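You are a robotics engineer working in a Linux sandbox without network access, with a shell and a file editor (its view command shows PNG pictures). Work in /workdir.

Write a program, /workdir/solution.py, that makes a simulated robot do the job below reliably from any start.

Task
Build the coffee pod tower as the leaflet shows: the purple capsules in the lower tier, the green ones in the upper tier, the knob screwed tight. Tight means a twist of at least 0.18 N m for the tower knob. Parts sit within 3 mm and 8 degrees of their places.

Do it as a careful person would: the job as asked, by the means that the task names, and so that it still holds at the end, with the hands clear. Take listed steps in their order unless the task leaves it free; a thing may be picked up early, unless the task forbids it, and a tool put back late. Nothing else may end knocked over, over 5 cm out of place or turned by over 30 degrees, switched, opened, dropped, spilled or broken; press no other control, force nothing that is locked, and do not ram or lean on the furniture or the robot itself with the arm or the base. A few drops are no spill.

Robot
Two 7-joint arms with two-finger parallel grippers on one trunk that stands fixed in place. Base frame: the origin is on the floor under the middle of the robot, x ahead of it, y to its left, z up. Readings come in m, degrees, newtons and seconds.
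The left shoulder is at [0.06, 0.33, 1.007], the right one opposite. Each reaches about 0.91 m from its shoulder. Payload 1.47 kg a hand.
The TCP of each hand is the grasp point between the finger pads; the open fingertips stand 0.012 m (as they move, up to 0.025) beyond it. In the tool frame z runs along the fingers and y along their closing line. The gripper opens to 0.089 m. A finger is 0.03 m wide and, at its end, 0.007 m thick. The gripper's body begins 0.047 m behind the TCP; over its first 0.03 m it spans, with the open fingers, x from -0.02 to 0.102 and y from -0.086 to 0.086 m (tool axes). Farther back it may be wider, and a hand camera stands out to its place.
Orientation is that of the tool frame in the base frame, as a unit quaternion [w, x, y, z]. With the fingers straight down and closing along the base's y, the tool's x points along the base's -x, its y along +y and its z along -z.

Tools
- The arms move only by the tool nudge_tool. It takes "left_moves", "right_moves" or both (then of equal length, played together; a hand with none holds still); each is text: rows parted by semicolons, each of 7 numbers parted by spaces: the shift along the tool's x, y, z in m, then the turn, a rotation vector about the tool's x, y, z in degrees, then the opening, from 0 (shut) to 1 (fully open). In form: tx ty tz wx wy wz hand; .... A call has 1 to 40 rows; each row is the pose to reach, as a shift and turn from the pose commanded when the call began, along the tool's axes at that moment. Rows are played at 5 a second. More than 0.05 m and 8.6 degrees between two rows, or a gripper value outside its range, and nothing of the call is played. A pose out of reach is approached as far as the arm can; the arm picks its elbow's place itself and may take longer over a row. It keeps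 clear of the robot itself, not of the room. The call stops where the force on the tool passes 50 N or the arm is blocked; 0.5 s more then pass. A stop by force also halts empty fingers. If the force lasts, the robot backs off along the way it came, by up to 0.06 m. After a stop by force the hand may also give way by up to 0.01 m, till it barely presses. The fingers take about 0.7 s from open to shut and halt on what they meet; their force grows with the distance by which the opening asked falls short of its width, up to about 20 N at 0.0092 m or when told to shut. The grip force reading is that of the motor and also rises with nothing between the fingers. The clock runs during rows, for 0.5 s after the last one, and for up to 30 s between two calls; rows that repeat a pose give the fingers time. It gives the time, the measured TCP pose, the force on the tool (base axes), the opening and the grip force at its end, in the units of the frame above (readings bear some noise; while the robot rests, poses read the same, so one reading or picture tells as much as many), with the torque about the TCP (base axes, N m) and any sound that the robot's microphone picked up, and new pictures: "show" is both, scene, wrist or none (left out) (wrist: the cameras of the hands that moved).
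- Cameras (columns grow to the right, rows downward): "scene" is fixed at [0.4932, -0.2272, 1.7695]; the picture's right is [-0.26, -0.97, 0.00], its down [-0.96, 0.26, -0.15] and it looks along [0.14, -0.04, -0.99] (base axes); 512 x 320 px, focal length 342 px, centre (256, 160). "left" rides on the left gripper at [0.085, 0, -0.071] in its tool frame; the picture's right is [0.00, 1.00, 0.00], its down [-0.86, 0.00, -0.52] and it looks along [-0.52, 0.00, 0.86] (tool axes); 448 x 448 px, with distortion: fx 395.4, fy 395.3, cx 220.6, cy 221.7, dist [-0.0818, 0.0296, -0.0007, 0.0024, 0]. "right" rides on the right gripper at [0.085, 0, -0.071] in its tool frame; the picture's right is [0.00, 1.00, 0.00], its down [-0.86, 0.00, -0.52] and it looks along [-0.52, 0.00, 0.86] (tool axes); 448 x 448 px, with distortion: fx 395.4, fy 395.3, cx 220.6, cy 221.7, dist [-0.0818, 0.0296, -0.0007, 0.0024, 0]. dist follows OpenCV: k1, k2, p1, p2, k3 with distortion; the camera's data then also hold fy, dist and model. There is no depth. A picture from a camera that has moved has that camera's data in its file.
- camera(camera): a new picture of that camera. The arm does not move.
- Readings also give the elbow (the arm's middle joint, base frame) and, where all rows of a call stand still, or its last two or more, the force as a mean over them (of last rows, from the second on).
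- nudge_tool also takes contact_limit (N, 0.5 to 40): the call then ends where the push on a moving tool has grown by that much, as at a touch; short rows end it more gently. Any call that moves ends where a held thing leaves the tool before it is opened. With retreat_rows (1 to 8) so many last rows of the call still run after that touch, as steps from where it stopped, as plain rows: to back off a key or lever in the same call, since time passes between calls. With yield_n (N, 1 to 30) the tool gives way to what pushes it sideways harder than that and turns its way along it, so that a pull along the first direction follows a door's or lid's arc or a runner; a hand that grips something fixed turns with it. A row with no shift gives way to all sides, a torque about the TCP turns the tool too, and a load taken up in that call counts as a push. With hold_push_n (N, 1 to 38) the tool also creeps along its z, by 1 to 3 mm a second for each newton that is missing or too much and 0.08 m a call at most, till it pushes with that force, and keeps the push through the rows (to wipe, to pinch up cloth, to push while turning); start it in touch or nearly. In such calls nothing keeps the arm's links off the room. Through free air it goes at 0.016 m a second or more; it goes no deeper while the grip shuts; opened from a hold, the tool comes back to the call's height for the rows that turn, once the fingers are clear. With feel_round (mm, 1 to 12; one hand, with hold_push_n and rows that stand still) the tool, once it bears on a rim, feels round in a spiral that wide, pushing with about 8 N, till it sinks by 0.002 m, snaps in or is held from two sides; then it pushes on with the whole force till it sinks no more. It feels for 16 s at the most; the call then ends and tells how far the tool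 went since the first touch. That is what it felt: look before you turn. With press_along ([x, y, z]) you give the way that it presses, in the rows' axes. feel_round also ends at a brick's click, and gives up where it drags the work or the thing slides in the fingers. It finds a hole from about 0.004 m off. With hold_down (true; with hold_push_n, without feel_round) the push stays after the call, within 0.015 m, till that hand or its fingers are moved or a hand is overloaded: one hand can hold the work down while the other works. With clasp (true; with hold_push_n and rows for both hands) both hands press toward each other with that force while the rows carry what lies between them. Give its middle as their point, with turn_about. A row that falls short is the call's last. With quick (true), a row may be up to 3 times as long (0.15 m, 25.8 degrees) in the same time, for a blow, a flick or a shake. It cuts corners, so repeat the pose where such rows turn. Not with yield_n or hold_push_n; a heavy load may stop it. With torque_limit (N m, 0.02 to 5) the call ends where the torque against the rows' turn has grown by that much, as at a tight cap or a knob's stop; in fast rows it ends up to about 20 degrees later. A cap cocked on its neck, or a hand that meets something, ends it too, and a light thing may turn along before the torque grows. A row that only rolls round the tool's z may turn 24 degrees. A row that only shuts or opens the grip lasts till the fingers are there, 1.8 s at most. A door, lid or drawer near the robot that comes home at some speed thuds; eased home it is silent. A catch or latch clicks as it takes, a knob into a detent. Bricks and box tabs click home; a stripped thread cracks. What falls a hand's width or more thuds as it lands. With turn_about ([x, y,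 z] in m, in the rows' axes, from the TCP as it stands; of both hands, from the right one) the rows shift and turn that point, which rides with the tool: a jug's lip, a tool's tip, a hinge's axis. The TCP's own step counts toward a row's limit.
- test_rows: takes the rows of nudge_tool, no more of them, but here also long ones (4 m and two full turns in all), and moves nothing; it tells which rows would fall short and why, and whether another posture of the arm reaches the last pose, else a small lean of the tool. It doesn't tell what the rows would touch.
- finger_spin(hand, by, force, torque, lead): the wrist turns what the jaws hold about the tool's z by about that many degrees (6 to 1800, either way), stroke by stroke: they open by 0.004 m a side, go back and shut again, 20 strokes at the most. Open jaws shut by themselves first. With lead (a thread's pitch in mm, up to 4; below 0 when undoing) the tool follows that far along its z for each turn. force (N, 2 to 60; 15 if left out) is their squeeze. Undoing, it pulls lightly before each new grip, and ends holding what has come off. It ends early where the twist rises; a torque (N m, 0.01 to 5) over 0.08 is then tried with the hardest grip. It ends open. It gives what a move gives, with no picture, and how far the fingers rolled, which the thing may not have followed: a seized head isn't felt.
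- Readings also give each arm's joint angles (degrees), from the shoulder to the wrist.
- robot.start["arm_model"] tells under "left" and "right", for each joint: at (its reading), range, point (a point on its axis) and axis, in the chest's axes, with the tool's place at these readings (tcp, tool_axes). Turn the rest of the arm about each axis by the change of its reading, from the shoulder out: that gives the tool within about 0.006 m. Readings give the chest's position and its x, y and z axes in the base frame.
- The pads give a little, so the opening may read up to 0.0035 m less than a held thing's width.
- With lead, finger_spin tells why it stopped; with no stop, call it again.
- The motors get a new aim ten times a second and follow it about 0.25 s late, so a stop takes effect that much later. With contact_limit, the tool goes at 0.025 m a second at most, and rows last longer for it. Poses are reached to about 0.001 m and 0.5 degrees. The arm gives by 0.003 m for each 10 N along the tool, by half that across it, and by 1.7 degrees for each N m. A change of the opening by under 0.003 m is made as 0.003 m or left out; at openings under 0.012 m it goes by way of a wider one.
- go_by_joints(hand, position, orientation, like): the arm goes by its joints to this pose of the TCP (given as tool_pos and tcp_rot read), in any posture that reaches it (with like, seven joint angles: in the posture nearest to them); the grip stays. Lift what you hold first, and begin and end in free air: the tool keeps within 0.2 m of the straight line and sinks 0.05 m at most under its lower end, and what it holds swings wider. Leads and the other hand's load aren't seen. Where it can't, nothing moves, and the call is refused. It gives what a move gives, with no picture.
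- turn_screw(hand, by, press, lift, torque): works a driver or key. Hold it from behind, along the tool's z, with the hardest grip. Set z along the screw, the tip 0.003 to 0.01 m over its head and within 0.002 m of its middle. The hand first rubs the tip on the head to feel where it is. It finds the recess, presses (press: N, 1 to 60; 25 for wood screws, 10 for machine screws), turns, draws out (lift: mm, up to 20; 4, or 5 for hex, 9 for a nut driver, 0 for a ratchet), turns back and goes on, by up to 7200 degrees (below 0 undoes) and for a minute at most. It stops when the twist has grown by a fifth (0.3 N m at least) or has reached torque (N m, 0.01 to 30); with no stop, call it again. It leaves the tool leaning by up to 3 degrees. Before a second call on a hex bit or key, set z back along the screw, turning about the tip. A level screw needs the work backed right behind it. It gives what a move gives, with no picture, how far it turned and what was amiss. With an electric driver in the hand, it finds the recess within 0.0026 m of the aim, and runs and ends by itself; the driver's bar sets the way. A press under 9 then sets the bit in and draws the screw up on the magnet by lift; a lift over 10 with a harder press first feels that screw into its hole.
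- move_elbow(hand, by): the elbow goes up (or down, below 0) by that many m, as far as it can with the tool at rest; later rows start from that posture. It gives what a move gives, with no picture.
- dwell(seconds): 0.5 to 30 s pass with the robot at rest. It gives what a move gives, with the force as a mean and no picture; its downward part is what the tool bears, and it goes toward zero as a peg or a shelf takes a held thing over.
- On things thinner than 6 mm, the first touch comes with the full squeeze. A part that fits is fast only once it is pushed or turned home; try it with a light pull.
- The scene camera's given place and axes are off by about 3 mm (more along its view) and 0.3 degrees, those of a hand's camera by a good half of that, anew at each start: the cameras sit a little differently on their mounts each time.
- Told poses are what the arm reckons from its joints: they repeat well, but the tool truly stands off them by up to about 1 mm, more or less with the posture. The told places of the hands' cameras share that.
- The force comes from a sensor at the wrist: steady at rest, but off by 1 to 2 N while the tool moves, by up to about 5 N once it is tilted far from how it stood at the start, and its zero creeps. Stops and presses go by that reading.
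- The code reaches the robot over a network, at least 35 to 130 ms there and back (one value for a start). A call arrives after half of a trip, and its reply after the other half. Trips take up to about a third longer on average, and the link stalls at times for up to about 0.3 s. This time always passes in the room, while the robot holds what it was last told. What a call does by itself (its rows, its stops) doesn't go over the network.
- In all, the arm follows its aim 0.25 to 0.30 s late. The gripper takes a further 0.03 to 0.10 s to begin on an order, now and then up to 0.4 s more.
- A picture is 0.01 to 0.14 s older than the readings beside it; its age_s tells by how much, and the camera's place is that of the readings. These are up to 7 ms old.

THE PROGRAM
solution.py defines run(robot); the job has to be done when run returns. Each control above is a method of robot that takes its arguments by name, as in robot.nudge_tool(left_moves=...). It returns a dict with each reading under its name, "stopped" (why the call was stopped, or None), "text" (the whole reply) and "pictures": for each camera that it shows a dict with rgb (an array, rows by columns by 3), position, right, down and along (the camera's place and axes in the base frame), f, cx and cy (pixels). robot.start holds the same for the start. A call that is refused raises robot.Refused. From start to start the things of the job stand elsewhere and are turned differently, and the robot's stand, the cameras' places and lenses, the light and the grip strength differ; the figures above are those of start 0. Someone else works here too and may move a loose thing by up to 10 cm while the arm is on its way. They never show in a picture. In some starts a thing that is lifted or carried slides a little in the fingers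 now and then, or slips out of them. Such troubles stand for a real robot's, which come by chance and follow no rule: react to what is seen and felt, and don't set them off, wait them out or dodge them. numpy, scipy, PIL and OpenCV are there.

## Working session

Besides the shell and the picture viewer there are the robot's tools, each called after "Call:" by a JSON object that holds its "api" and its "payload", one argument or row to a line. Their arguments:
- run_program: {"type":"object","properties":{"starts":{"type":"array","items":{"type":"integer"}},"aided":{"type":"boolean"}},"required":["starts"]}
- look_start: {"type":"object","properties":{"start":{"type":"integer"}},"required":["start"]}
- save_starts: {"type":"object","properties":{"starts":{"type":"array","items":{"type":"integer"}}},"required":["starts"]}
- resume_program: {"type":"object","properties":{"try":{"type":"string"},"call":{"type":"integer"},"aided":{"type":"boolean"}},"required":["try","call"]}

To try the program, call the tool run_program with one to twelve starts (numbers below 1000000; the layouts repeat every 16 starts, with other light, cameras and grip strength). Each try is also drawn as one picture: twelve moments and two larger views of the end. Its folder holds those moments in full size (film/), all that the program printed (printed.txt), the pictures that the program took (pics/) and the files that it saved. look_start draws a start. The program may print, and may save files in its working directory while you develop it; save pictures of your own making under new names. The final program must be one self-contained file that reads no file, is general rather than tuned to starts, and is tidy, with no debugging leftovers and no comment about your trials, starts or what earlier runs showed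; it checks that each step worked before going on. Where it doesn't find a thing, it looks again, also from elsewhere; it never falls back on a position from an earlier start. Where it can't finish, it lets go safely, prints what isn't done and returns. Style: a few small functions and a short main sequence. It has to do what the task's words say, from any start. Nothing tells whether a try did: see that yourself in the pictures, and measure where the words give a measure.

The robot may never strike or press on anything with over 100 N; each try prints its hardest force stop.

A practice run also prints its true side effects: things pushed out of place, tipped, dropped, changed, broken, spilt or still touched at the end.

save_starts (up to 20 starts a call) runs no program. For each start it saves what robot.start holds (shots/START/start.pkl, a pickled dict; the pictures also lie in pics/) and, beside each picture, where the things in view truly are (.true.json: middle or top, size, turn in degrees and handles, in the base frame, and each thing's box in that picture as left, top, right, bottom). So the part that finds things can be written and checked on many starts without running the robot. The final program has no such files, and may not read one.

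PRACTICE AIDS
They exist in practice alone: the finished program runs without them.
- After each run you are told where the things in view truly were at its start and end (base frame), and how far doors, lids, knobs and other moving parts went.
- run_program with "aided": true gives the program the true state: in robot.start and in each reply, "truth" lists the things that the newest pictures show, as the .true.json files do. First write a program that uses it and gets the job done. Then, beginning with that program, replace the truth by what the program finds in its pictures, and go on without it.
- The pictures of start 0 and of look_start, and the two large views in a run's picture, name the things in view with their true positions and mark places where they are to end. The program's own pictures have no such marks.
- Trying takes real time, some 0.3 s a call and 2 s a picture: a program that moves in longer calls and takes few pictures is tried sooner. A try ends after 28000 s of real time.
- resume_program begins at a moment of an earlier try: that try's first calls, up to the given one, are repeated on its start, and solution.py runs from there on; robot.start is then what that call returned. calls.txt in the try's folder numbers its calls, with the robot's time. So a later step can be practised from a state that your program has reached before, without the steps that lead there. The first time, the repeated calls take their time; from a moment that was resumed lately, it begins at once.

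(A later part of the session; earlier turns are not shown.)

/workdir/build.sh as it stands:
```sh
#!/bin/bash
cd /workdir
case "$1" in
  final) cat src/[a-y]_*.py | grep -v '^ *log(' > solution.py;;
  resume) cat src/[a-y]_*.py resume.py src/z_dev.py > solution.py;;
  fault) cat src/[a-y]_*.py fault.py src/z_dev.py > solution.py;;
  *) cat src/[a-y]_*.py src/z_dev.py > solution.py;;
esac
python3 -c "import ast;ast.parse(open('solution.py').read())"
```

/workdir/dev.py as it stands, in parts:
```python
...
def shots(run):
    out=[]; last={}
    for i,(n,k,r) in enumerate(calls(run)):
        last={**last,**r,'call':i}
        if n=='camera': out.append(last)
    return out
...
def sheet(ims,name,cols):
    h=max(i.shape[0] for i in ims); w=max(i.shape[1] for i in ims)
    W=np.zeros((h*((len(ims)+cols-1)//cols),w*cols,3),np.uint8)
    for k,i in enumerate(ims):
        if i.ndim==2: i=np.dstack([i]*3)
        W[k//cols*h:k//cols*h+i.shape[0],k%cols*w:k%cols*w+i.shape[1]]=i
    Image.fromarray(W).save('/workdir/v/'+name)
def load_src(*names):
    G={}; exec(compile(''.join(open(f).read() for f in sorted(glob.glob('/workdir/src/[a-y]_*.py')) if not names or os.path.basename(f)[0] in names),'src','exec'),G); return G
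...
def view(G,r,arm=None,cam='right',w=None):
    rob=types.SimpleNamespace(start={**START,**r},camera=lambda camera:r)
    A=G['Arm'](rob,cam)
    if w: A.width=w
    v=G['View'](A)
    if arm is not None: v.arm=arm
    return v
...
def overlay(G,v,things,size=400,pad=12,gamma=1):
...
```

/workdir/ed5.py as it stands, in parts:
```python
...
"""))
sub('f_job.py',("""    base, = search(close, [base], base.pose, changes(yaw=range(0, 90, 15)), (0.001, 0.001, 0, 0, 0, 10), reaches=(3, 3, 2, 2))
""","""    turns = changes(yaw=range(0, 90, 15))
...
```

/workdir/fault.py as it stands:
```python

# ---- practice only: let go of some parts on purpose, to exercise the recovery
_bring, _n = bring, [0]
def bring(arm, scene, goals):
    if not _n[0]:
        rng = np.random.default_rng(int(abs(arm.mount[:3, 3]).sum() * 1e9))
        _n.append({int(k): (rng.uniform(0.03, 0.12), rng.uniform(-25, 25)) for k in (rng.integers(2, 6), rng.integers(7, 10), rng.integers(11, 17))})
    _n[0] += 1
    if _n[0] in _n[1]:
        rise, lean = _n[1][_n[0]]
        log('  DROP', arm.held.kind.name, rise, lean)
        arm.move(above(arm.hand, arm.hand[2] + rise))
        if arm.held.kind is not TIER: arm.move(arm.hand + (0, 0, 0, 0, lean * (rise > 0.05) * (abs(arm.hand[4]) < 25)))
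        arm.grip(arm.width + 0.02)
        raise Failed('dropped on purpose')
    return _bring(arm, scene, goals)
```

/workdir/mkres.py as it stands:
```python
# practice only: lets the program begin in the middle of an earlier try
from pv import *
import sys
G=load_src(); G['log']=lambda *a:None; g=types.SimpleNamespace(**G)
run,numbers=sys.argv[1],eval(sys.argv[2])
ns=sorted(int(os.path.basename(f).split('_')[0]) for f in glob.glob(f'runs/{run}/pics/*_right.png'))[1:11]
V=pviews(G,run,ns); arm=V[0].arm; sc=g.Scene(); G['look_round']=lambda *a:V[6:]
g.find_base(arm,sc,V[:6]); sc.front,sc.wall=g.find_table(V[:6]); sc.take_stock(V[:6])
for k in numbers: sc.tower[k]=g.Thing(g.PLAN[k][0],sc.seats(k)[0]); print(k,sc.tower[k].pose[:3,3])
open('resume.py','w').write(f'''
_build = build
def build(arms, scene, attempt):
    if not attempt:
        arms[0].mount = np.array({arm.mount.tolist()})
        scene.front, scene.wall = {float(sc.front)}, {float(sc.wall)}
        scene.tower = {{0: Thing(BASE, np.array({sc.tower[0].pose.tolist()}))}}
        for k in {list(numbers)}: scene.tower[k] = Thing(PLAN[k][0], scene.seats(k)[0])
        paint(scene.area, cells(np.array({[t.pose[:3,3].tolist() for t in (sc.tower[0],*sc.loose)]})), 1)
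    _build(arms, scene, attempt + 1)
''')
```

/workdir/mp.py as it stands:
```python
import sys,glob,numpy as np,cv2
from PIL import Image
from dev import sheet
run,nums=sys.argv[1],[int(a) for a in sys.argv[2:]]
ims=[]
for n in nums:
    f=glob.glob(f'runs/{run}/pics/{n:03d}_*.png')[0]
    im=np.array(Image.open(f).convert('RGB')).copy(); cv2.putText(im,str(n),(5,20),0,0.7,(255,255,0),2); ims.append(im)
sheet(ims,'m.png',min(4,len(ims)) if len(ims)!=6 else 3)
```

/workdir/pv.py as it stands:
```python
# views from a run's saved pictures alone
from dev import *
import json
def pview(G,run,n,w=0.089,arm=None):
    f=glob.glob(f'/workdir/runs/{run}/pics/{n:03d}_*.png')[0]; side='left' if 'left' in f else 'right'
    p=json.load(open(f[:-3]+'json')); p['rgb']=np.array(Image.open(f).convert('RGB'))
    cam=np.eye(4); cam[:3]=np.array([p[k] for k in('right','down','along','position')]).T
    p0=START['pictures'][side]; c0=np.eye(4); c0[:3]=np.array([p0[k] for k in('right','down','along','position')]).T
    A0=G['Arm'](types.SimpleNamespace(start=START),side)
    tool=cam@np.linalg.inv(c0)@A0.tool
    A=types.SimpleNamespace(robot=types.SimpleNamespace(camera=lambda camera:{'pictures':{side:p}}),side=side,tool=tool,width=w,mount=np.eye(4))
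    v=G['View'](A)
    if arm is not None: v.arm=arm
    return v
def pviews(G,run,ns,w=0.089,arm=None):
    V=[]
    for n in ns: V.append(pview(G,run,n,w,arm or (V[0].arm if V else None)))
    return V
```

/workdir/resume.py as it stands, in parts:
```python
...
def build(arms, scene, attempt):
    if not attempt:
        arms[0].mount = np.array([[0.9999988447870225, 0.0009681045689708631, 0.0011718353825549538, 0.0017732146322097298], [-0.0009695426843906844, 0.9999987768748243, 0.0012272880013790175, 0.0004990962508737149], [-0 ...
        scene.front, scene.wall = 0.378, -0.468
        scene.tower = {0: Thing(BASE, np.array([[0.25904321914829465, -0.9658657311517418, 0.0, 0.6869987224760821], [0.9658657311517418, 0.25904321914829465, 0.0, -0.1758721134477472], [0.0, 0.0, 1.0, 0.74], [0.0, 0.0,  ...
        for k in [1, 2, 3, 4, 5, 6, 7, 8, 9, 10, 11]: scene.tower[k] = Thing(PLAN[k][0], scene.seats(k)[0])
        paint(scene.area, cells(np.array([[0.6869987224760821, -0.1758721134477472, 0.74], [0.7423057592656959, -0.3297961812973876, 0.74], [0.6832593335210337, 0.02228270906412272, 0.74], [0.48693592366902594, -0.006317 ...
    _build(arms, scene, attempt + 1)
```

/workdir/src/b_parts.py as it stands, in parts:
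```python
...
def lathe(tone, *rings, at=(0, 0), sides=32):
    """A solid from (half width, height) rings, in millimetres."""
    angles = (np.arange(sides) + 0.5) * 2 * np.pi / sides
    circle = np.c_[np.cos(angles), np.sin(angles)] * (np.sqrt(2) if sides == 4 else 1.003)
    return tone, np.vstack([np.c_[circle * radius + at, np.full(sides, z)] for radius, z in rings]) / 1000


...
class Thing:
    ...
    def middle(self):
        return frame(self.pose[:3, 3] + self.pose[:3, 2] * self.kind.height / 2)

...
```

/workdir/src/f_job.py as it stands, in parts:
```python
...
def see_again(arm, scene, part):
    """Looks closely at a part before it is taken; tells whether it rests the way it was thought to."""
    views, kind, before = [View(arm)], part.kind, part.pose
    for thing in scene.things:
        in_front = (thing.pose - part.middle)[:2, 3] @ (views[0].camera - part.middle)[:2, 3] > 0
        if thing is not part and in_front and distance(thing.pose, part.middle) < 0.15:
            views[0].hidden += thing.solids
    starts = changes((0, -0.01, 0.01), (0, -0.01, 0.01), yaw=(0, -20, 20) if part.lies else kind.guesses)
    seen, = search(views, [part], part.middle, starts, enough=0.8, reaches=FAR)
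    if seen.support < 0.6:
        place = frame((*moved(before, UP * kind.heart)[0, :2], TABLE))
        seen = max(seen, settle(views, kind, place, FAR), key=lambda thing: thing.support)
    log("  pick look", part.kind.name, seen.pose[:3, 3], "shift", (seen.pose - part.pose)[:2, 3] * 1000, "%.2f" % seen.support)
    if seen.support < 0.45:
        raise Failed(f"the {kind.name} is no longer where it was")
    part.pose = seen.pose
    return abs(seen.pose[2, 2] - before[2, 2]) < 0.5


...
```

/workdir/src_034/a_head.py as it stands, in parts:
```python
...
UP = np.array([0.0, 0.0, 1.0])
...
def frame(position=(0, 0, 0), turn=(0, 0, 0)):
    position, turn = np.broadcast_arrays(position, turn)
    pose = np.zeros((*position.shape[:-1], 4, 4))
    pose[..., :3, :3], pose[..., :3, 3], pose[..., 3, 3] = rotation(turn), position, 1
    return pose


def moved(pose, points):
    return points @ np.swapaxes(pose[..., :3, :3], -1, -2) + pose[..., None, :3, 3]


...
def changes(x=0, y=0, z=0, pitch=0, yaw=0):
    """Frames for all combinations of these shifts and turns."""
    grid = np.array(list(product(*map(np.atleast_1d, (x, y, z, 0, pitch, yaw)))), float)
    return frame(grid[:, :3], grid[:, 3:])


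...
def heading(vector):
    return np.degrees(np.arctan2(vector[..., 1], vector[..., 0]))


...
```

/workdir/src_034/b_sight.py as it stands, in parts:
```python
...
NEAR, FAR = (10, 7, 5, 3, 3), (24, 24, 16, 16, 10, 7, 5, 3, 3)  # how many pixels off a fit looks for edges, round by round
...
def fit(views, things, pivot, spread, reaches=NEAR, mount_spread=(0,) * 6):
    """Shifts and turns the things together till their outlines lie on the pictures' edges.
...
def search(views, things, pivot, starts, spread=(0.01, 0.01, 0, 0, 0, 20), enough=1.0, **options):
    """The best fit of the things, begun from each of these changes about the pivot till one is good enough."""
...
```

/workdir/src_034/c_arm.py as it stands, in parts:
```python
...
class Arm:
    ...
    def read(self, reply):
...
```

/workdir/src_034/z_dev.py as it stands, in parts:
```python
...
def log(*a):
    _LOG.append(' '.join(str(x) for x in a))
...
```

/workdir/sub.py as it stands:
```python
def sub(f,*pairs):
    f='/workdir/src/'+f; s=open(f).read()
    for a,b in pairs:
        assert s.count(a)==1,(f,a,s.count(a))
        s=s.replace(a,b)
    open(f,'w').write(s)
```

Call:
{"api": "resume_program", "payload": {
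  "try": "034_start319",
  "call": 238
}}

```text
start 319: the program ran to its end; ended at 820 s after 239 calls; force stops 0; side effects: none; picture: runs/035_start319/film.png
truly, at the start (base frame, m): pod tower base middle [0.686, -0.176, 0.799], turned 76.0 degrees; pod tier middle [0.682, 0.022, 0.755], turned -87.0 degrees; purple coffee capsule middle [0.487, -0.006, 0.762], turned -90.0 degrees; purple coffee capsule middle [0.397, -0.245, 0.762], turned -112.0 degrees; purple coffee capsule middle [0.411, -0.168, 0.762], turned -178.0 degrees; purple coffee capsule middle [0.449, -0.091, 0.762], turned -12.0 degrees; pod tier middle [0.741, -0.33, 0.755], turned 8.0 degrees; green coffee capsule middle [0.43, -0.387, 0.762], turned -69.0 degrees; green coffee capsule middle [0.473, 0.062, 0.762], turned 92.0 degrees; green coffee capsule middle [0.608, -0.354, 0.762], turned 122.0 degrees; green coffee capsule middle [0.54, -0.216, 0.762], turned -80.0 degrees; spacer sleeve middle [0.573, -0.059, 0.756], turned 154.0 degrees; tower knob middle [0.523, -0.145, 0.755], turned -105.0 degrees; label middle [0.61, 0.165, 0.815], turned -90.0 degrees; label feeder middle [0.646, 0.165, 0.777], turned -90.0 degrees; mailer right inner wall middle [0.553, 0.282, 0.741], turned to 0.0 degrees (shut 90.0, open 0.0)
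truly, at the end (base frame, m): pod tower base middle [0.686, -0.179, 0.798], turned 65.0 degrees; pod tier middle [0.686, -0.179, 0.831], turned -115.0 degrees; purple coffee capsule middle [0.637, -0.197, 0.779], turned -132.0 degrees; purple coffee capsule middle [0.704, -0.229, 0.779], turned -150.0 degrees; purple coffee capsule middle [0.669, -0.13, 0.779], turned -18.0 degrees; pod tier middle [0.686, -0.179, 0.769], turned 65.0 degrees; green coffee capsule middle [0.705, -0.229, 0.841], turned -22.0 degrees; green coffee capsule middle [0.639, -0.197, 0.841], turned 112.0 degrees; green coffee capsule middle [0.735, -0.162, 0.841], turned -114.0 degrees; spacer sleeve middle [0.686, -0.179, 0.8], turned 155.0 degrees; tower knob middle [0.686, -0.179, 0.867], turned -80.0 degrees; mailer right inner wall middle [0.553, 0.282, 0.741], turned to 0.0 degrees (shut 90.0, open 0.0); label middle [0.61, 0.165, 0.815], turned -90.0 degrees
truly, parts that move: mailer right inner wall turns from 90 (shut) to 0 (open) degrees: 0 at the start, 0 to 0 on the way, 0 at the end; mailer right outer wall turns from 90 (shut) to 0 (open) degrees: 0 at the start, 0 to 0 on the way, 0 at the end; mailer right wall top turns from 90 (shut) to 0 (open) degrees: 0 at the start, 0 to 0 on the way, 0 at the end; mailer right front ear turns from 90 (shut) to 0 (open) degrees: -0 at the start, -0 to -0 on the way, -0 at the end; mailer front wall turns from 90 (shut) to 0 (open) degrees: 0 at the start, 0 to 0 on the way, 0 at the end
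Held up: the knob is no longer where it was.
The tower is built and its knob is tight.
```

```bash
cd /workdir && cut -c1-210 runs/035_start319/log.txt | awk '/STEP screw/{exit} {print}' | sed -n '/stock/,$p' | grep -v "move_ " | head -120; ls runs/035_start319/pics | grep png | tr '\n' ' '
```

```text
  stock 0.378 -0.468 [('lea', 879, -134, 1, 0.8), ('lab', 610, 164, 1, 0.6), ('kno', 594, -231, 0, 0.66)]
STEP knob
#45 nudge 12 t 470.5 [0.5847, -0.2351, 0.9397] [-96, -22, 99, 119, 37, 48, -44] ey -0.2182 F 0.0 w 0.0616 
#47 nudge 3 t 472.7 [0.584, -0.2353, 0.9403] [-78, -20, 86, 133, 71, 29, -71] ey -0.224 F 0.3 w 0.0616 
#49 nudge 3 t 475.0 [0.5846, -0.2351, 0.9401] [-79, -32, 83, 137, 108, 39, -99] ey -0.1718 F 0.0 w 0.0616 
#50 nudge 4 t 476.4 [0.5848, -0.236, 0.8202] [-100, -43, 108, 138, 133, 48, -116] ey -0.131 F 0.1 w 0.0616 
#51 camera right
  pick look knob [ 0.5732 -0.2339  0.755 ] shift [ 0.7985 -0.4024] 0.66
#52 nudge 2 t 478.1 [0.586, -0.2355, 0.8206] [-100, -43, 108, 137, 132, 47, -116] ey -0.13 F 0.0 w 0.0616 
  grasp [ 0.5855 -0.236   0.7706 26.2553 50.    ]
#53 nudge 13 3 t 481.3 [0.5858, -0.2357, 0.7706] [-106, -50, 116, 136, 141, 52, -119] ey -0.1129 F 0.1 w 0.0616 
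#54 nudge 1 t 482.5 [0.5858, -0.2359, 0.7707] [-106, -50, 116, 136, 140, 52, -119] ey -0.1141 F 0.3 w 0.0292 
#55 nudge 1 t 483.5 [0.5855, -0.2367, 0.7754] [-105, -49, 115, 136, 140, 51, -119] ey -0.114 F -0.5 w 0.0292 
#56 nudge 13 5 t 486.6 [0.5569, -0.287, 0.7761] [-108, -47, 111, 143, 137, 58, -124] ey -0.1281 F 0.0 w 0.0292 
#57 nudge 2 3 t 487.9 [0.5562, -0.2877, 0.7707] [-109, -48, 112, 143, 137, 59, -124] ey -0.1269 F 0.6 w 0.0292 ["stopped in row 2 (right hand): the force on the tool changed by as much as was asked; the command
#58 nudge 1 t 488.9 [0.5559, -0.2868, 0.7706] [-109, -48, 112, 143, 138, 59, -124] ey -0.126 F 0.2 w 0.0432 
#59 nudge 1 t 489.7 [0.5561, -0.2872, 0.8057] [-103, -44, 105, 144, 132, 56, -121] ey -0.133 F 0.4 w 0.0432 
#60 nudge 5 t 491.2 [0.5555, -0.2876, 0.94] [-78, -38, 73, 144, 106, 50, -102] ey -0.157 F 0.0 w 0.0432 
#61 nudge 10 t 495.5 [0.576, -0.2817, 0.9399] [-98, -50, 85, 115, 58, 70, -40] ey -0.117 F 0.1 w 0.0432 
#63 nudge 4 t 498.0 [0.5756, -0.2827, 0.8202] [-109, -41, 110, 122, 57, 45, -39] ey -0.153 F 0.3 w 0.0432 
#64 camera right
  pick look knob [ 0.558  -0.2482  0.755 ] shift [14.7904 37.5757] 0.43
FAILED the knob is no longer where it was
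#65 nudge 1 t 499.7 [0.5753, -0.2828, 0.8549] [-105, -38, 105, 122, 53, 49, -37] ey -0.158 F 0.2 w 0.0432 
#66 nudge 4 t 501.1 [0.5754, -0.2829, 0.9399] [-97, -34, 92, 117, 43, 58, -31] ey -0.1731 F -0.1 w 0.0432 
#67 nudge 8 t 503.3 [0.4, -0.2599, 1.08] [-62, -48, 48, 120, 33, 96, -22] ey -0.1399 F 0.1 w 0.0432 
#68 nudge 1 t 504.1 [0.3998, 0.4198, 1.0798] [-12, -25, -3, 122, -1, 82, -14] ey 0.317 F -0.1 w 0.0888 
#69 nudge 2 t 505.0 [0.3997, 0.4198, 1.0799] [-12, -24, -3, 122, -1, 83, -14] ey 0.318 F 0.1 w 0.0888 
#71 nudge 9 t 508.5 [0.4501, -0.2394, 1.1326] [-64, -45, 53, 108, 26, 90, 40] ey -0.1461 F 0.0 w 0.0888 
#73 nudge 3 t 510.9 [0.4247, -0.2448, 1.141] [-47, -46, 50, 116, 9, 82, 59] ey -0.1651 F 0.2 w 0.0888 
#75 nudge 3 t 513.2 [0.3996, -0.2497, 1.1402] [-30, -47, 46, 125, -8, 77, 73] ey -0.2009 F 0.0 w 0.0888 
#77 nudge 2 t 515.2 [0.3999, -0.2498, 1.1403] [-18, -39, 41, 124, -17, 80, 82] ey -0.2489 F 0.4 w 0.0888 
#78 camera right
#79 nudge 4 t 516.6 [0.5278, -0.2493, 1.1402] [-20, -25, 37, 123, -28, 53, 68] ey -0.271 F 0.2 w 0.0888 
#81 nudge 2 t 518.8 [0.5604, -0.2498, 1.1404] [-42, -30, 52, 123, -12, 41, 52] ey -0.219 F 0.1 w 0.0888 
#82 camera right
#83 nudge 3 t 520.0 [0.5802, -0.2001, 1.14] [-31, -22, 45, 123, -9, 34, 34] ey -0.2579 F 0.1 w 0.0888 
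#85 nudge 4 t 522.6 [0.5996, -0.1503, 1.1407] [-42, -20, 56, 117, 17, 33, -1] ey -0.2512 F 0.0 w 0.0888 
#86 camera right
#88 nudge 6 t 525.6 [0.5592, 0.0199, 1.1408] [-61, -28, 82, 103, 37, 46, -16] ey -0.1898 F 0.4 w 0.0888 
#89 camera right
#90 nudge 5 t 527.3 [0.4007, 0.0192, 1.1406] [-24, -43, 51, 120, 44, 59, -24] ey -0.2211 F 0.5 w 0.0888 
#91 camera right
#93 nudge 6 t 530.1 [0.3999, -0.1798, 1.1393] [-21, -56, 31, 137, 30, 62, -10] ey -0.2288 F 0.1 w 0.0888 
#94 camera right
#96 nudge 5 t 532.8 [0.4692, -0.1699, 1.11] [-22, -22, 38, 113, 9, 72, 21] ey -0.274 F 0.4 w 0.0888 
#98 nudge 12 t 537.0 [0.6872, -0.1777, 0.9592] [-133, -53, 115, 63, 47, 88, 79] ey -0.1809 F 0.2 w 0.0888 
#100 nudge 2 t 539.0 [0.6881, -0.1767, 0.9595] [-136, -49, 125, 64, 38, 85, 82] ey -0.1949 F 0.3 w 0.0888 
#101 camera right
#102 nudge 10 t 541.6 [0.6875, -0.1764, 0.9611] [-140, -45, 133, 65, 31, 82, 20] ey -0.2082 F 0.3 w 0.0888 
#103 camera right
#104 nudge 10 t 544.2 [0.6878, -0.1773, 0.9595] [-145, -42, 144, 65, 23, 80, -41] ey -0.225 F 0.1 w 0.0888 
#105 camera right
#107 nudge 10 t 547.9 [0.6876, -0.1763, 0.9605] [-146, -41, 146, 65, 22, 80, -106] ey -0.227 F 0.2 w 0.0888 
#108 camera right
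  tower shift [-0.0489  0.0973] -0.0 0.54
  review 8 [ 0.4278 -0.3794  1.008 ] 0.90
  review 9 [1.27   0.4351 1.025 ] 0.89
  review 10 [-0.0212  0.1841  1.1391] 0.91
  review 11 [-2.0965  0.4009  1.0764] 0.89
  review 12 [ 0.8553 -1.337  -3.655 ] 0.37
  stock 0.378 -0.468 [('lea', 879, -133, 1, 0.83), ('lab', 610, 165, 1, 0.58), ('kno', 563, -278, 0, 0.64)]
STEP knob
#110 nudge 21 t 574.0 [0.6115, -0.2354, 0.947] [-120, -49, 101, 89, 51, 89, 26] ey -0.1579 F 0.3 w 0.0439 
#112 nudge 16 t 578.8 [0.5729, -0.2743, 0.94] [-98, -49, 85, 115, 59, 72, 125] ey -0.121 F 0.3 w 0.0439 
#114 nudge 4 t 581.2 [0.5732, -0.2746, 0.8199] [-108, -43, 108, 122, 62, 49, 123] ey -0.1441 F 0.4 w 0.0439 
#115 camera right
  pick look knob [ 0.5453 -0.2841  0.755 ] shift [2.5074 2.0184] 0.64
#116 nudge 2 t 583.0 [0.5762, -0.2726, 0.8203] [-109, -44, 108, 121, 62, 50, 124] ey -0.1429 F 0.3 w 0.0439 
  grasp [   0.5758   -0.273     0.7702 -159.9434  -10.    ]
#117 nudge 13 3 t 586.2 [0.5764, -0.2726, 0.7707] [-113, -48, 116, 121, 69, 46, 120] ey -0.1342 F 0.0 w 0.0439 
#118 nudge 1 t 587.3 [0.5764, -0.2727, 0.7704] [-113, -48, 116, 121, 69, 46, 120] ey -0.1342 F 0.3 w 0.0297 
#119 nudge 23 t 592.7 [0.5502, -0.2685, 0.8437] [-129, -30, 130, 109, 26, 64, -11] ey -0.2199 F 0.0 w 0.0292 
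#121 nudge 6 t 595.6 [0.545, -0.3218, 0.8432] [-122, -36, 116, 112, 31, 65, -42] ey -0.192 F 0.1 w 0.0292 
  place [  0.5459  -0.3219   0.7702  21.5026 -10.    ]
#122 nudge 2 t 596.6 [0.5467, -0.3223, 0.8429] [-122, -37, 116, 111, 31, 65, -42] ey -0.191 F 0.0 w 0.0292 
#123 nudge 14 5 t 600.0 [0.5458, -0.3217, 0.7823] [-126, -42, 123, 113, 37, 58, -45] ey -0.182 F 0.0 w 0.0292 
#124 nudge 4 1.5 t 601.6 [0.5458, -0.3213, 0.7704] [-127, -43, 124, 113, 38, 57, -45] ey -0.18 F 0.4 w 0.0292 ["stopped in row 4 (right hand): the force on the tool changed by as much as was asked; the commande
#125 nudge 1 t 602.6 [0.5458, -0.3213, 0.7704] [-127, -43, 124, 113, 38, 57, -45] ey -0.18 F 0.3 w 0.0432 
#126 nudge 1 t 603.3 [0.5452, -0.3212, 0.8054] [-124, -40, 120, 113, 35, 60, -44] ey -0.185 F 0.0 w 0.0432 
#127 nudge 5 t 604.9 [0.5457, -0.3207, 0.9398] [-116, -29, 108, 105, 23, 76, -37] ey -0.212 F 0.2 w 0.0432 
#128 nudge 23 t 611.4 [0.5351, -0.2681, 0.9403] [-92, -50, 78, 124, 65, 76, 94] ey -0.1161 F 0.3 w 0.0432 
#130 nudge 6 t 614.2 [0.5358, -0.3259, 0.9397] [-76, -36, 69, 142, 80, 46, 98] ey -0.1682 F 0.5 w 0.0432 
#131 nudge 4 t 615.6 [0.535, -0.3266, 0.8222] [-101, -32, 101, 142, 104, 37, 76] ey -0.1801 F 0.3 w 0.0432 
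#132 camera right
  pick look knob [ 0.5811 -0.3092  0.755 ] shift [5.0898 0.7928] 0.47
#133 nudge 2 t 617.6 [0.5399, -0.3217, 0.8222] [-100, -33, 102, 141, 105, 35, 80] ey -0.1741 F 0.3 w 0.0432 
#134 camera right
  pick look knob [ 0.5811 -0.3076  0.755 ] shift [-0.0205  1.5969] 0.48
#135 nudge 2 t 619.6 [0.5403, -0.3232, 0.8222] [-102, -33, 102, 141, 104, 36, 79] ey -0.1762 F 0.3 w 0.0432 
  grasp [   0.5402   -0.3229    0.7721 -159.5122  -35.    ]
#136 nudge 13 3 t 622.8 [0.5409, -0.3236, 0.7721] [-110, -41, 112, 140, 116, 41, 72] ey -0.153 F 0.6 w 0.0432 
#137 nudge 1 t 623.8 [0.5407, -0.3235, 0.7718] [-110, -41, 112, 140, 116, 42, 71] ey -0.153 F 0.2 w 0.0297 
#138 nudge 20 t 628.7 [0.5617, -0.0368, 0.8428] [-89, -61, 110, 95, 31, 61, 79] ey -0.0642 F -0.1 w 0.0297 
#140 nudge 5 t 631.4 [0.5614, -0.0375, 0.8412] [-87, -68, 115, 90, 5, 64, 100] ey -0.0491 F 0.2 w 0.0297 
#141 camera right
  in hand [ 1.9518 -0.2285  3.3295] [ 0.1162 12.73    0.8826] 0.80
  place [  0.5632  -0.0402   0.7835 -60.8882  42.2696]
#143 nudge 3 t 633.8 [0.5634, -0.04, 0.8414] [-100, -49, 133, 93, -9, 60, 107] ey -0.0971 F 0.0 w 0.0297 
#144 nudge 11 5 t 636.6 [0.5629, -0.0409, 0.7952] [-102, -53, 135, 93, -8, 56, 109] ey -0.087 F 0.2 w 0.0297 
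#145 nudge 4 1.5 t 638.2 [0.563, -0.0399, 0.7845] [-102, -54, 135, 93, -7, 55, 110] ey -0.084 F 0.6 w 0.0297 ["stopped in row 4 (right hand): the force on the tool changed by as much as was asked; the commanded
#146 nudge 1 t 639.1 [0.563, -0.04, 0.7845] [-102, -54, 135, 93, -7, 55, 110] ey -0.084 F 0.5 w 0.0432 
#147 nudge 1 t 639.9 [0.5622, -0.0407, 0.8191] [-100, -51, 133, 93, -7, 58, 108] ey -0.091 F 0.2 w 0.0432 
#148 nudge 5 t 641.5 [0.563, -0.0412, 0.9407] [-98, -41, 129, 88, -12, 70, 102] ey -0.121 F 0.4 w 0.0432 
#149 nudge 9 t 644.7 [0.5703, -0.0509, 0.9396] [-117, -30, 136, 90, 21, 69, 95] ey -0.1882 F 0.3 w 0.0432 
#151 nudge 4 t 647.2 [0.5702, -0.0515, 0.8395] [-106, -45, 123, 97, 43, 62, 82] ey -0.125 F 0.2 w 0.0432 
#152 camera right
  pick look knob [ 0.5699 -0.0513  0.74  ] shift [-0.1255  0.663 ] 0.82
#153 nudge 2 t 648.7 [0.57, -0.0516, 0.8407] [-106, -46, 122, 96, 43, 63, 86] ey -0.1223 F 0.3 w 0.0432 
  grasp [  0.5699  -0.0513   0.79   -83.4154   0.    ]
#154 nudge 13 3 t 651.8 [0.5703, -0.0515, 0.7895] [-109, -50, 126, 97, 46, 58, 84] ey -0.1129 F 0.3 w 0.0432 
#155 nudge 1 t 652.8 [0.5701, -0.0518, 0.7892] [-108, -49, 126, 98, 46, 57, 84] ey -0.1131 F 0.6 w 0.0297 
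#156 nudge 11 t 655.8 [0.6878, -0.1766, 0.9398] [-134, -51, 122, 66, 42, 84, 80] ey -0.185 F 0.0 w 0.0297 
#157 camera right
  in hand [-0.5992 -0.267   2.4024] [ 0.     -0.058  -0.4606] 0.88
  tower shift [-0.3582  0.6721] 0.3 0.53
#158 nudge 26 t 662.2 [0.6871, -0.1767, 0.9401] [-144, -42, 145, 68, 23, 77, -72] ey -0.222 F -0.1 w 0.0297 
  place [ 0.6875 -0.1767  0.9016 73.7935  0.058 ]
#160 nudge 2 t 664.2 [0.6874, -0.1774, 0.9393] [-137, -47, 130, 68, 34, 80, -76] ey -0.1991 F 0.1 w 0.0297 
#161 nudge 6 5 t 666.0 [0.6871, -0.1758, 0.9165] [-136, -48, 130, 70, 35, 77, -78] ey -0.1939 F -0.2 w 0.0297 
288_right.png 290_right.png 296_right.png 298_right.png 301_right.png 303_right.png 312_right.png 314_right.png 317_right.png 320_right.png 329_right.png 343_right.png 357_right.png 361_right.png 366_right.png 369_right.png 371_right.png 374_right.png 381_right.png 383_right.png 385_right.png 388_right.png 396_right.png 414_right.png 416_right.png 423_right.png 435_right.png 440_right.png 455_right.png 512_right.png 514_right.png 516_right.png 519_right.png 
```

```bash
cd /workdir && python3 mp.py 035_start319 329 343 357 396 414 416 423 435
```

```text
(no output)
```

View /workdir/v/m.png

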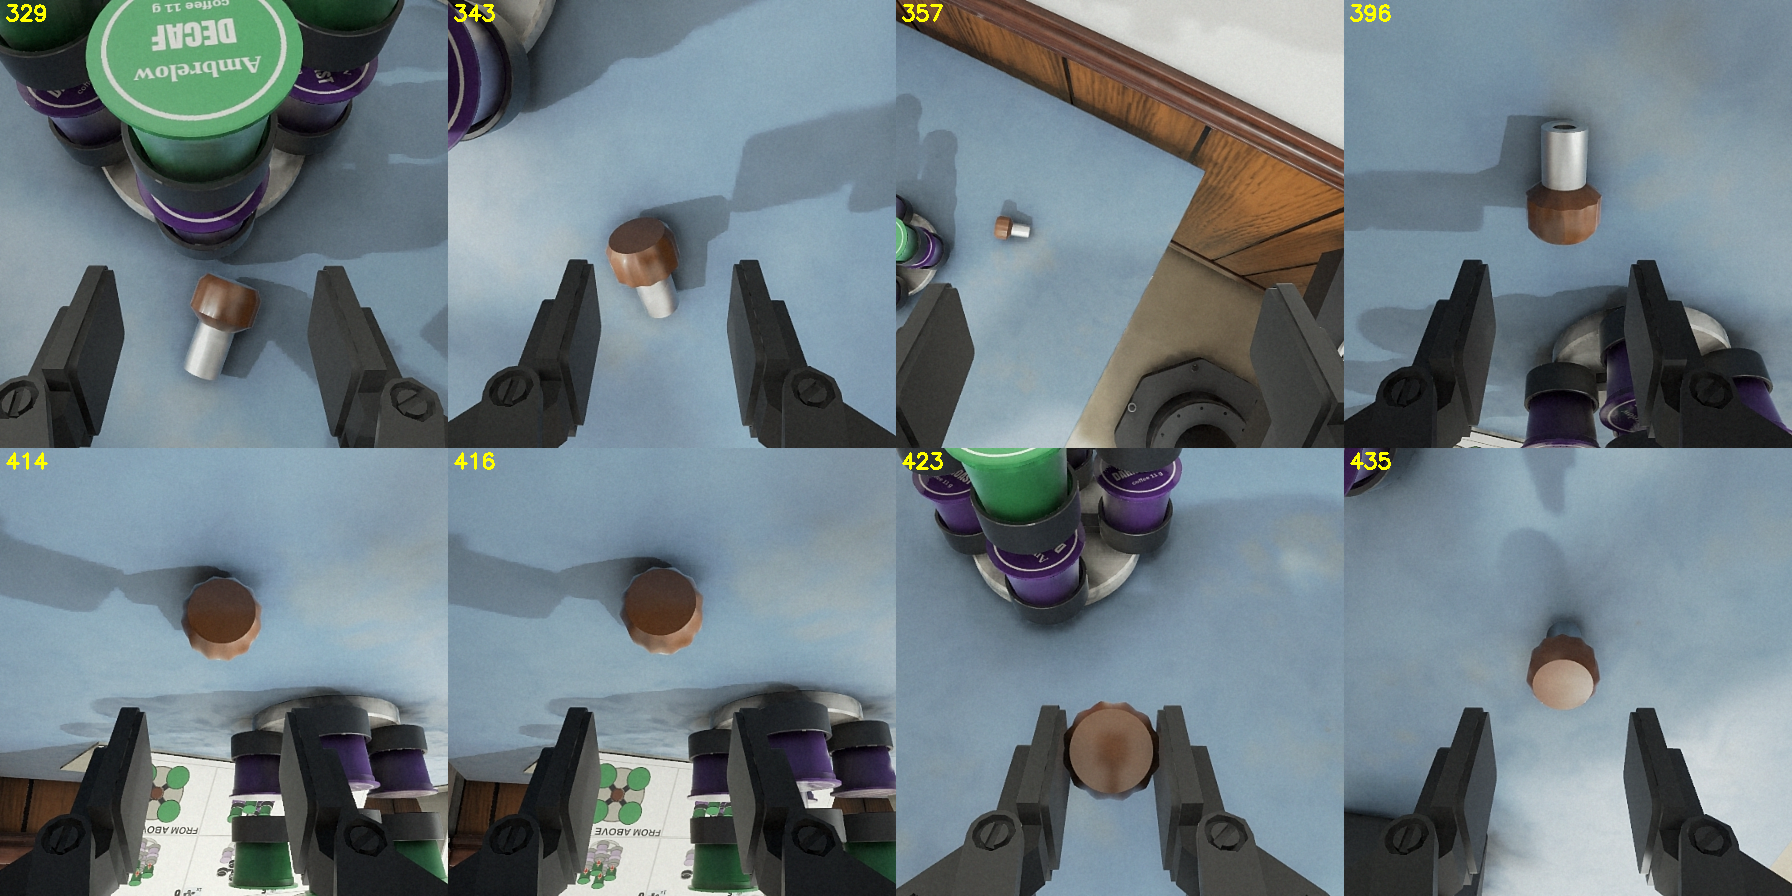

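```bash
cd /workdir && cat > d319.py <<'E'
from pv import *
G=load_src(); G['log']=print; g=types.SimpleNamespace(**G)
run='035_start319'; exec(open('resume.py').read().split('arms[0].')[1].split('\n')[0])
ims=[]
for n,w,p,yaw in ((329,0.0616,(0.5732,-0.2339),8),(343,0.0432,(0.5432,-0.2858),8),(396,0.0439,(0.5453,-0.2841),20),(414,0.0432,(0.5811,-0.3092),-159.5),(416,0.0432,(0.5811,-0.3076),-159.5)):
    v=pview(G,run,n,w); v.arm.mount=mount
    part=g.Thing(g.KNOB,g.frame((*p,0.755),g.UP*yaw)@g.frame(turn=(0,90,0)))
    starts=g.changes((0,-0.01,0.01),(0,-0.01,0.01),yaw=(0,-20,20))
    seen,=g.search([v],[part],part.middle,starts,enough=0.8,reaches=g.FAR); print(n,seen.pose[:3,3],g.heading(seen.pose[:3,2]),seen.support)
    ims.append(overlay(G,v,[seen]))
    s2,=g.fit([v],[seen],seen.middle@g.frame(turn=g.UP*g.heading(seen.pose[:3,2])),(0.005,0.005,0.002,0,10,10)); print('   free',s2.pose[:3,3],np.degrees(np.arcsin(s2.pose[2,2])),s2.support)
    ims.append(overlay(G,v,[s2]))
sheet(ims,'m.png',4)
E
OMP_NUM_THREADS=1 python3 d319.py; grep -h "pick look knob" runs/03[13]_*/log.txt | awk '{print $NF, ($0 ~ /0.755/ ? "L":"S")}' | sort | tr '\n' ' '
```

```text
329 [ 0.5732 -0.2338  0.755 ] 6.2513814464984785 0.6612521482016579
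   free [ 0.5739 -0.2338  0.7515] 6.796500620642018 0.6974363867344844
343 [ 0.5421 -0.2869  0.755 ] 22.784384374419822 0.41677155976986535
   free [ 0.5449 -0.2849  0.7498] 13.71572545925758 0.87592046263555
396 [ 0.5453 -0.2841  0.755 ] 20.04977505322461 0.6362230010739697
   free [ 0.5457 -0.284   0.7543] -0.43245435674444 0.6583720870333496
414 [ 0.5811 -0.3091  0.755 ] -161.7592726732832 0.4633547911915509
   free [ 0.5769 -0.3086  0.7494] 12.786257233158535 0.7100640797827413
416 [ 0.581  -0.3072  0.755 ] -158.86313035244234 0.4799962467175811
   free [ 0.5764 -0.3087  0.7494] 13.387300354528298 0.7508667938183178
0.64 L 0.66 L 0.67 L 0.67 L 0.67 L 0.67 L 0.68 L 0.68 L 0.68 L 0.69 L 0.69 L 0.70 L 0.70 L 0.70 L 0.71 L 0.71 L 0.71 S 0.71 S 0.72 L 0.72 L 0.72 L 0.72 L 0.72 L 0.73 L 0.73 L 0.73 L 0.73 L 0.73 L 0.73 S 0.74 L 0.74 L 0.74 L 0.74 L 0.74 S 0.75 L 0.75 L 0.75 L 0.75 L 0.75 S 0.76 L 0.76 L 0.76 S 0.76 S 0.77 L 0.77 L 0.77 S 0.77 S 0.78 L 0.78 S 0.78 S 0.78 S 0.78 S 0.79 L 0.79 S 0.79 S 0.80 S 0.80 S 0.80 S 0.80 S 0.81 S 0.81 S 0.81 S 0.82 S 
```

View /workdir/v/m.png

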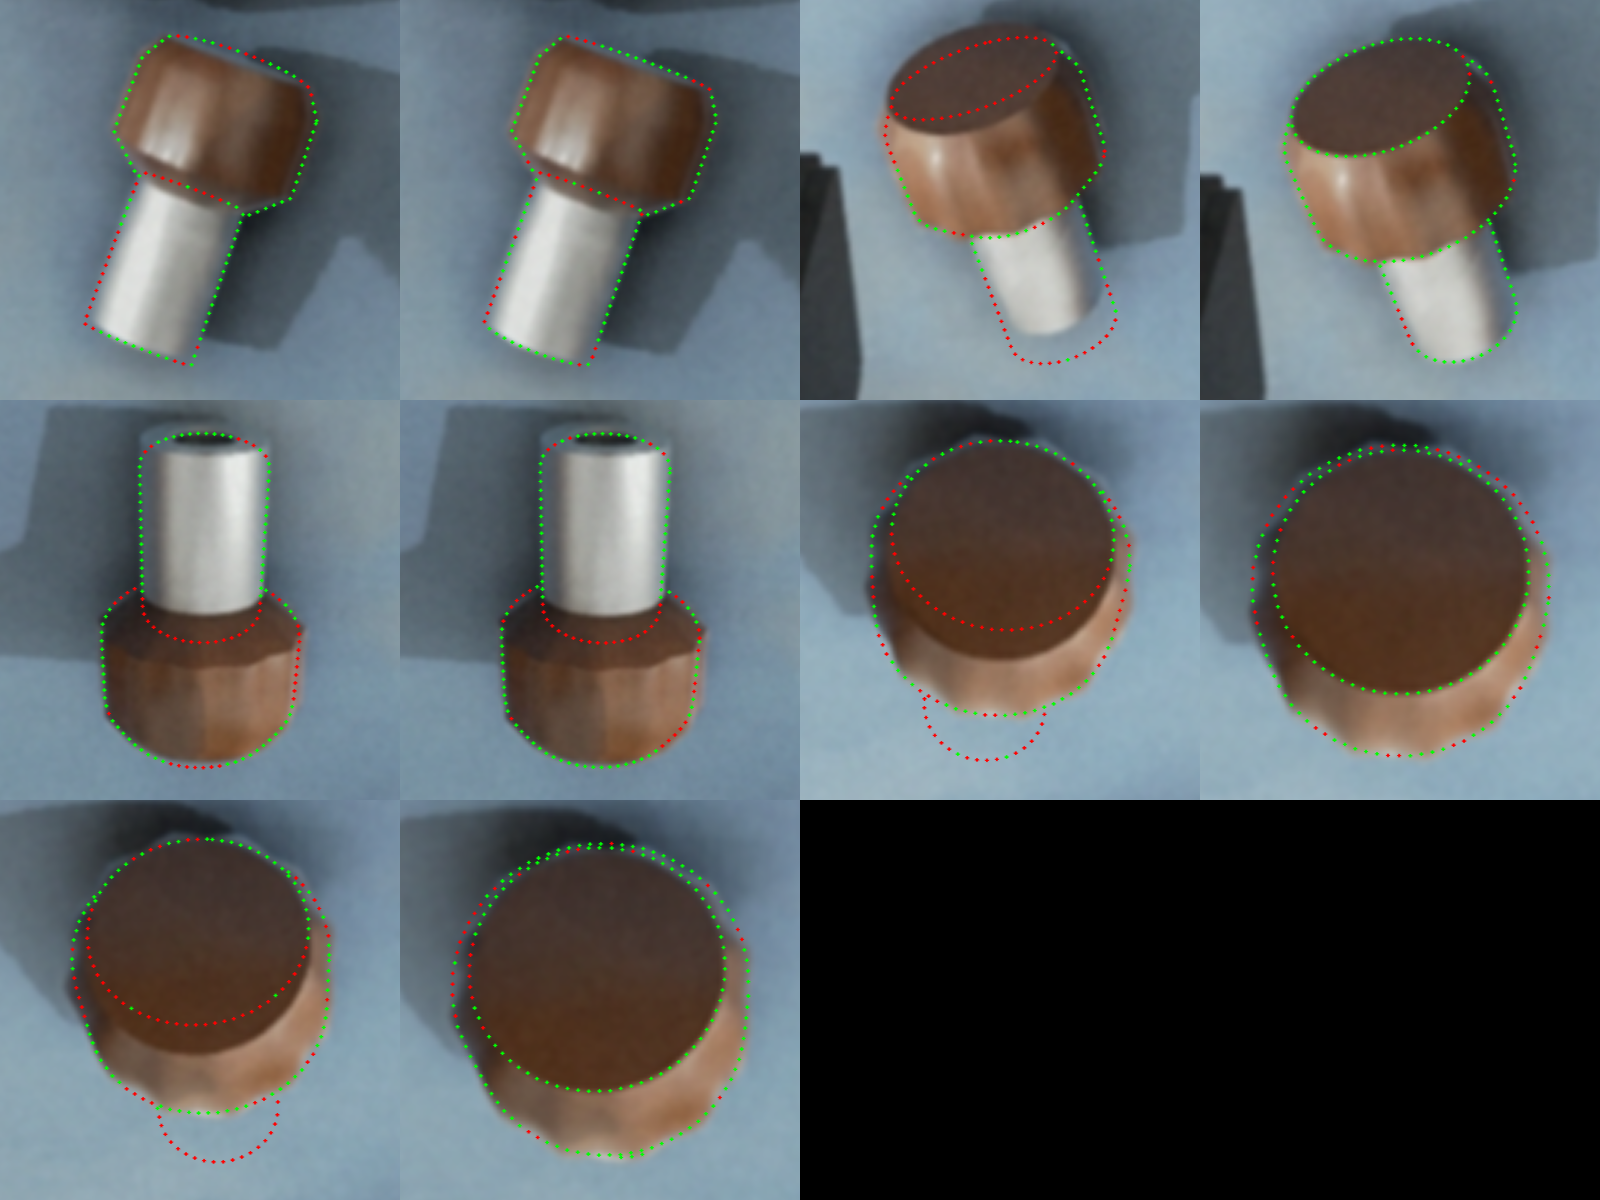

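```bash
cd /workdir && cat > kn.py <<'E'
from pv import *
import re
G=load_src(); G['log']=print; g=types.SimpleNamespace(**G); lathe=g.lathe
cases=[]
for run in sorted(glob.glob('runs/033_*')):
    L=open(run+'/log.txt').read().split('\n'); S={r['call']:r for r in shots(run)}
    mt=[l for l in L if l.startswith('  base')][-1]; mount=g.frame(np.array(mt.split('mount [')[1].split(']')[0].split(),float)/1000)
    for i,l in enumerate(L):
        if l.startswith('  pick look knob') and '0.755' in l and 'right' in L[i-1]:
            v=view(G,S[int(L[i-1].split()[0][1:])]); v.arm.mount=mount; p=np.array(l.split('[')[1].split(']')[0].split(),float)
            th=max((g.fit([v],[t],t.middle,(0.003,0.003,0,0,0,10))[0] for t in (g.Thing(g.KNOB,g.frame(p,g.UP*y)@g.frame(turn=(0,90,0))) for y in range(0,360,20))),key=lambda t:t.support)
            cases.append((v,th))
run='035_start319'; exec(open('resume.py').read().split('arms[0].')[1].split('\n')[0])
for n,w,p,yaw in ((329,0.0616,(0.5732,-0.2339),8),(343,0.0432,(0.5432,-0.2858),8),(396,0.0439,(0.5453,-0.2841),20),(414,0.0432,(0.5811,-0.3092),-159.5)):
    v=pview(G,run,n,w); v.arm.mount=mount
    cases.append((v,g.Thing(g.KNOB,g.frame((*p,0.755),g.UP*yaw)@g.frame(turn=(0,90,0)))))
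def test(K,tilt):
    out=[]
    for v,th in cases:
        th=g.Thing(K,th.pose); pivot=g.frame(g.moved(th.pose,g.UP*K.hold)[0],g.UP*g.heading(th.pose[:3,2]))
        s,=g.search([v],[th],pivot,g.changes((0,-0.01,0.01),yaw=(0,20)),(0.01,0.01,0.001*(tilt>0),0,tilt,20),0.8,reaches=g.FAR); out.append((s.support,np.degrees(np.arcsin(s.pose[2,2]))))
    return np.array(out)
np.set_printoptions(precision=2,linewidth=250)
for t in (0,3,6): print(t,*test(g.KNOB,t).T,sep='\n')
for z0,r0,r1 in ((22.6,9.3,14.3),(22,9,14.5),(21,8.5,14.5),(22,11,14.5),(22,9,14.8)):
  for foot in (0,1):
    K=g.replace(g.KNOB,solids=[lathe('face',(8.3,0))]*foot+[lathe("metal", (8.3, 0), (8.3, z0)), lathe("body", (r0, z0), (r1, 27), (r1, 39), (12, 43)),lathe("face", (12, 43))])
    o=test(K,5); print(z0,r0,r1,foot,o[:,0].mean().round(3),o[:,0].min().round(2),o[:-4,1].std().round(1),o[-4:].T.ravel())
E
OMP_NUM_THREADS=1 python3 kn.py
```

```text
0
[0.69 0.74 0.7  0.68 0.71 0.67 0.76 0.75 0.3  0.73 0.72 0.74 0.71 0.72 0.64 0.72 0.7  0.68 0.66 0.41 0.63 0.46]
[0. 0. 0. 0. 0. 0. 0. 0. 0. 0. 0. 0. 0. 0. 0. 0. 0. 0. 0. 0. 0. 0.]
3
[0.76 0.77 0.79 0.68 0.72 0.77 0.75 0.8  0.3  0.79 0.77 0.78 0.72 0.79 0.72 0.81 0.8  0.67 0.72 0.85 0.67 0.71]
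[-0.2   0.   -1.59  0.16 -0.5  -0.14  0.21  0.04  1.39  2.1  -0.17  0.1  -0.02 -0.16  0.12  0.01 -0.09  3.63  5.07 13.41  3.73 11.96]
6
[0.76 0.77 0.79 0.67 0.71 0.77 0.76 0.8  0.32 0.78 0.78 0.78 0.72 0.79 0.65 0.81 0.8  0.67 0.71 0.86 0.81 0.72]
[-0.2   0.   -1.65  0.03  1.15 -0.14  0.14  0.05  3.14  2.41 -0.17  0.11  0.   -0.14  0.78  0.   -0.08  4.46  8.05 13.58 16.67 13.38]
22.6 9.3 14.3 0 0.739 0.3 1.3 [ 0.7   0.85  0.81  0.72  7.64 13.56 16.2  13.13]
22.6 9.3 14.3 1 0.723 0.3 1.3 [ 0.62  0.85  0.8   0.7   2.86 13.56 16.86 12.5 ]
22 9 14.5 0 0.749 0.29 4.2 [ 0.73  0.88  0.84  0.74  5.24 13.51 13.48 13.46]
22 9 14.5 1 0.734 0.3 0.9 [ 0.67  0.88  0.84  0.71  4.35 13.51 12.95 13.09]
21 8.5 14.5 0 0.744 0.32 1.7 [ 0.78  0.87  0.81  0.74  4.21 13.5   8.66 13.45]
21 8.5 14.5 1 0.722 0.3 2.9 [ 0.69  0.87  0.77  0.71  3.96 13.5  12.18 13.09]
22 11 14.5 0 0.722 0.32 4.2 [ 0.73  0.82  0.64  0.74  7.64 13.5  20.37 13.46]
22 11 14.5 1 0.709 0.3 2.2 [ 0.62  0.82  0.76  0.71 -0.59 13.5  18.06 13.09]
22 9 14.8 0 0.724 0.3 4.1 [ 0.77  0.88  0.79  0.73  8.98 13.47 13.73 14.09]
22 9 14.8 1 0.708 0.35 2.3 [ 0.64  0.88  0.79  0.71  2.94 13.47 14.06 13.86]
```

```bash
cd /workdir && python3 - <<'E'
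from sub import sub
sub('f_job.py',
('''    starts = changes((0, -0.01, 0.01), (0, -0.01, 0.01), yaw=(0, -20, 20) if part.lies else kind.guesses)
    seen, = search(views, [part], part.middle, starts, enough=0.8, reaches=FAR)
''','''    pivot = frame(part.middle[:3, 3], heading(before[:3, 2]) * UP)
    starts = changes((0, -0.01, 0.01), (0, -0.01, 0.01), yaw=(0, -20, 20) if part.lies else kind.guesses)
    seen, = search(views, [part], pivot, starts, (0.01, 0.01, 0.001 * part.lies, 0, 5 * part.lies, 20), 0.8, reaches=FAR)
'''))
E
sed -i 's/pivot=g.frame(g.moved(th.pose,g.UP\*K.hold)\[0\]/pivot=g.frame(th.middle[:3,3]/; /^for z0/,$d; s/for t in (0,3,6)/for t in (5,)/' kn.py; export OMP_NUM_THREADS=1; python3 kn.py; python3 mkres.py 034_start312 "range(1,5)" && ./build.sh resume; sed -n 108,116p runs/034_start312/calls.txt | tr '\n' ';'
```

```text
5
[0.75 0.77 0.78 0.68 0.72 0.77 0.75 0.8  0.31 0.79 0.78 0.78 0.72 0.79 0.72 0.81 0.8  0.69 0.71 0.87 0.81 0.73]
[-0.18  0.02 -0.32  0.03 -0.7  -0.09 -0.42  0.06 -3.53  2.37 -0.15  0.11  0.08 -0.13  0.15  0.04 -0.05  1.22  6.37 13.7  14.83 12.36]
1 [ 0.6143 -0.2015  0.754 ]
2 [ 0.6375 -0.1541  0.757 ]
3 [ 0.567  -0.1783  0.757 ]
4 [ 0.5911 -0.2488  0.757 ]
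108 201.1 s nudge_tool;109 202.1 s nudge_tool;110 204.9 s nudge_tool;111 205.7 s nudge_tool;112 207.6 s nudge_tool;113 208.8 s move_elbow;114 211.7 s nudge_tool;115 212.5 s nudge_tool;116 213.5 s nudge_tool;
```

```bash
cd /workdir && OMP_NUM_THREADS=1 python3 mkres.py 034_start312 "[1,3,4,5]" && ./build.sh resume
```

```text
1 [ 0.6143 -0.2015  0.754 ]
3 [ 0.567  -0.1783  0.757 ]
4 [ 0.5911 -0.2488  0.757 ]
5 [ 0.6616 -0.2247  0.757 ]
```

Call:
{"api": "resume_program", "payload": {
  "try": "034_start312",
  "call": 116
}}

```text
start 312: the program ran to its end; ended at 983 s after 441 calls; force stops 0; side effects: none; picture: runs/036_start312/film.png
truly, at the start (base frame, m): pod tower base middle [0.615, -0.2, 0.799], turned 110.0 degrees; pod tier middle [0.612, -0.019, 0.755], turned -2.0 degrees; purple coffee capsule middle [0.419, 0.109, 0.762], turned 139.0 degrees; purple coffee capsule middle [0.323, -0.263, 0.762], turned -8.0 degrees; purple coffee capsule middle [0.445, -0.046, 0.762], turned 103.0 degrees; purple coffee capsule middle [0.476, -0.316, 0.762], turned -92.0 degrees; pod tier middle [0.646, -0.364, 0.755], turned 81.0 degrees; green coffee capsule middle [0.504, -0.42, 0.762], turned -138.0 degrees; green coffee capsule middle [0.319, -0.096, 0.762], turned -41.0 degrees; green coffee capsule middle [0.4, -0.363, 0.762], turned -100.0 degrees; green coffee capsule middle [0.321, -0.36, 0.762], turned 144.0 degrees; spacer sleeve middle [0.476, -0.147, 0.756], turned 91.0 degrees; tower knob middle [0.405, -0.182, 0.755], turned 90.0 degrees; label middle [0.51, 0.165, 0.815], turned -90.0 degrees; label feeder middle [0.546, 0.165, 0.777], turned -90.0 degrees
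truly, at the end (base frame, m): pod tower base middle [0.615, -0.2, 0.798], turned 109.0 degrees; pod tier middle [0.615, -0.2, 0.831], turned 19.0 degrees; purple coffee capsule middle [0.64, -0.154, 0.779], turned -103.0 degrees; purple coffee capsule middle [0.663, -0.225, 0.779], turned -67.0 degrees; purple coffee capsule middle [0.592, -0.246, 0.779], turned 134.0 degrees; purple coffee capsule middle [0.57, -0.176, 0.779], turned -102.0 degrees; pod tier middle [0.616, -0.2, 0.769], turned 108.0 degrees; green coffee capsule middle [0.637, -0.154, 0.841], turned -138.0 degrees; green coffee capsule middle [0.592, -0.246, 0.841], turned -36.0 degrees; green coffee capsule middle [0.568, -0.177, 0.841], turned -113.0 degrees; green coffee capsule middle [0.662, -0.223, 0.841], turned 106.0 degrees; spacer sleeve middle [0.616, -0.2, 0.8], turned 108.0 degrees; tower knob middle [0.615, -0.2, 0.867], turned -114.0 degrees; label middle [0.51, 0.165, 0.815], turned -90.0 degrees; label feeder middle [0.546, 0.165, 0.777], turned -90.0 degrees
truly, parts that move: mailer right outer wall turns from 90 (shut) to 0 (open) degrees: 0 at the start, 0 to 0 on the way, 0 at the end; mailer right wall top turns from 90 (shut) to 0 (open) degrees: 0 at the start, 0 to 0 on the way, 0 at the end; mailer right front ear turns from 90 (shut) to 0 (open) degrees: -0 at the start, -0 to -0 on the way, -0 at the end; mailer right inner wall turns from 90 (shut) to 0 (open) degrees: 0 at the start, 0 to 0 on the way, 0 at the end; mailer front wall turns from 90 (shut) to 0 (open) degrees: 0 at the start, 0 to 0 on the way, 0 at the end
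Held up: the purple capsule cannot be taken upright.
The tower is built and its knob is tight.
```

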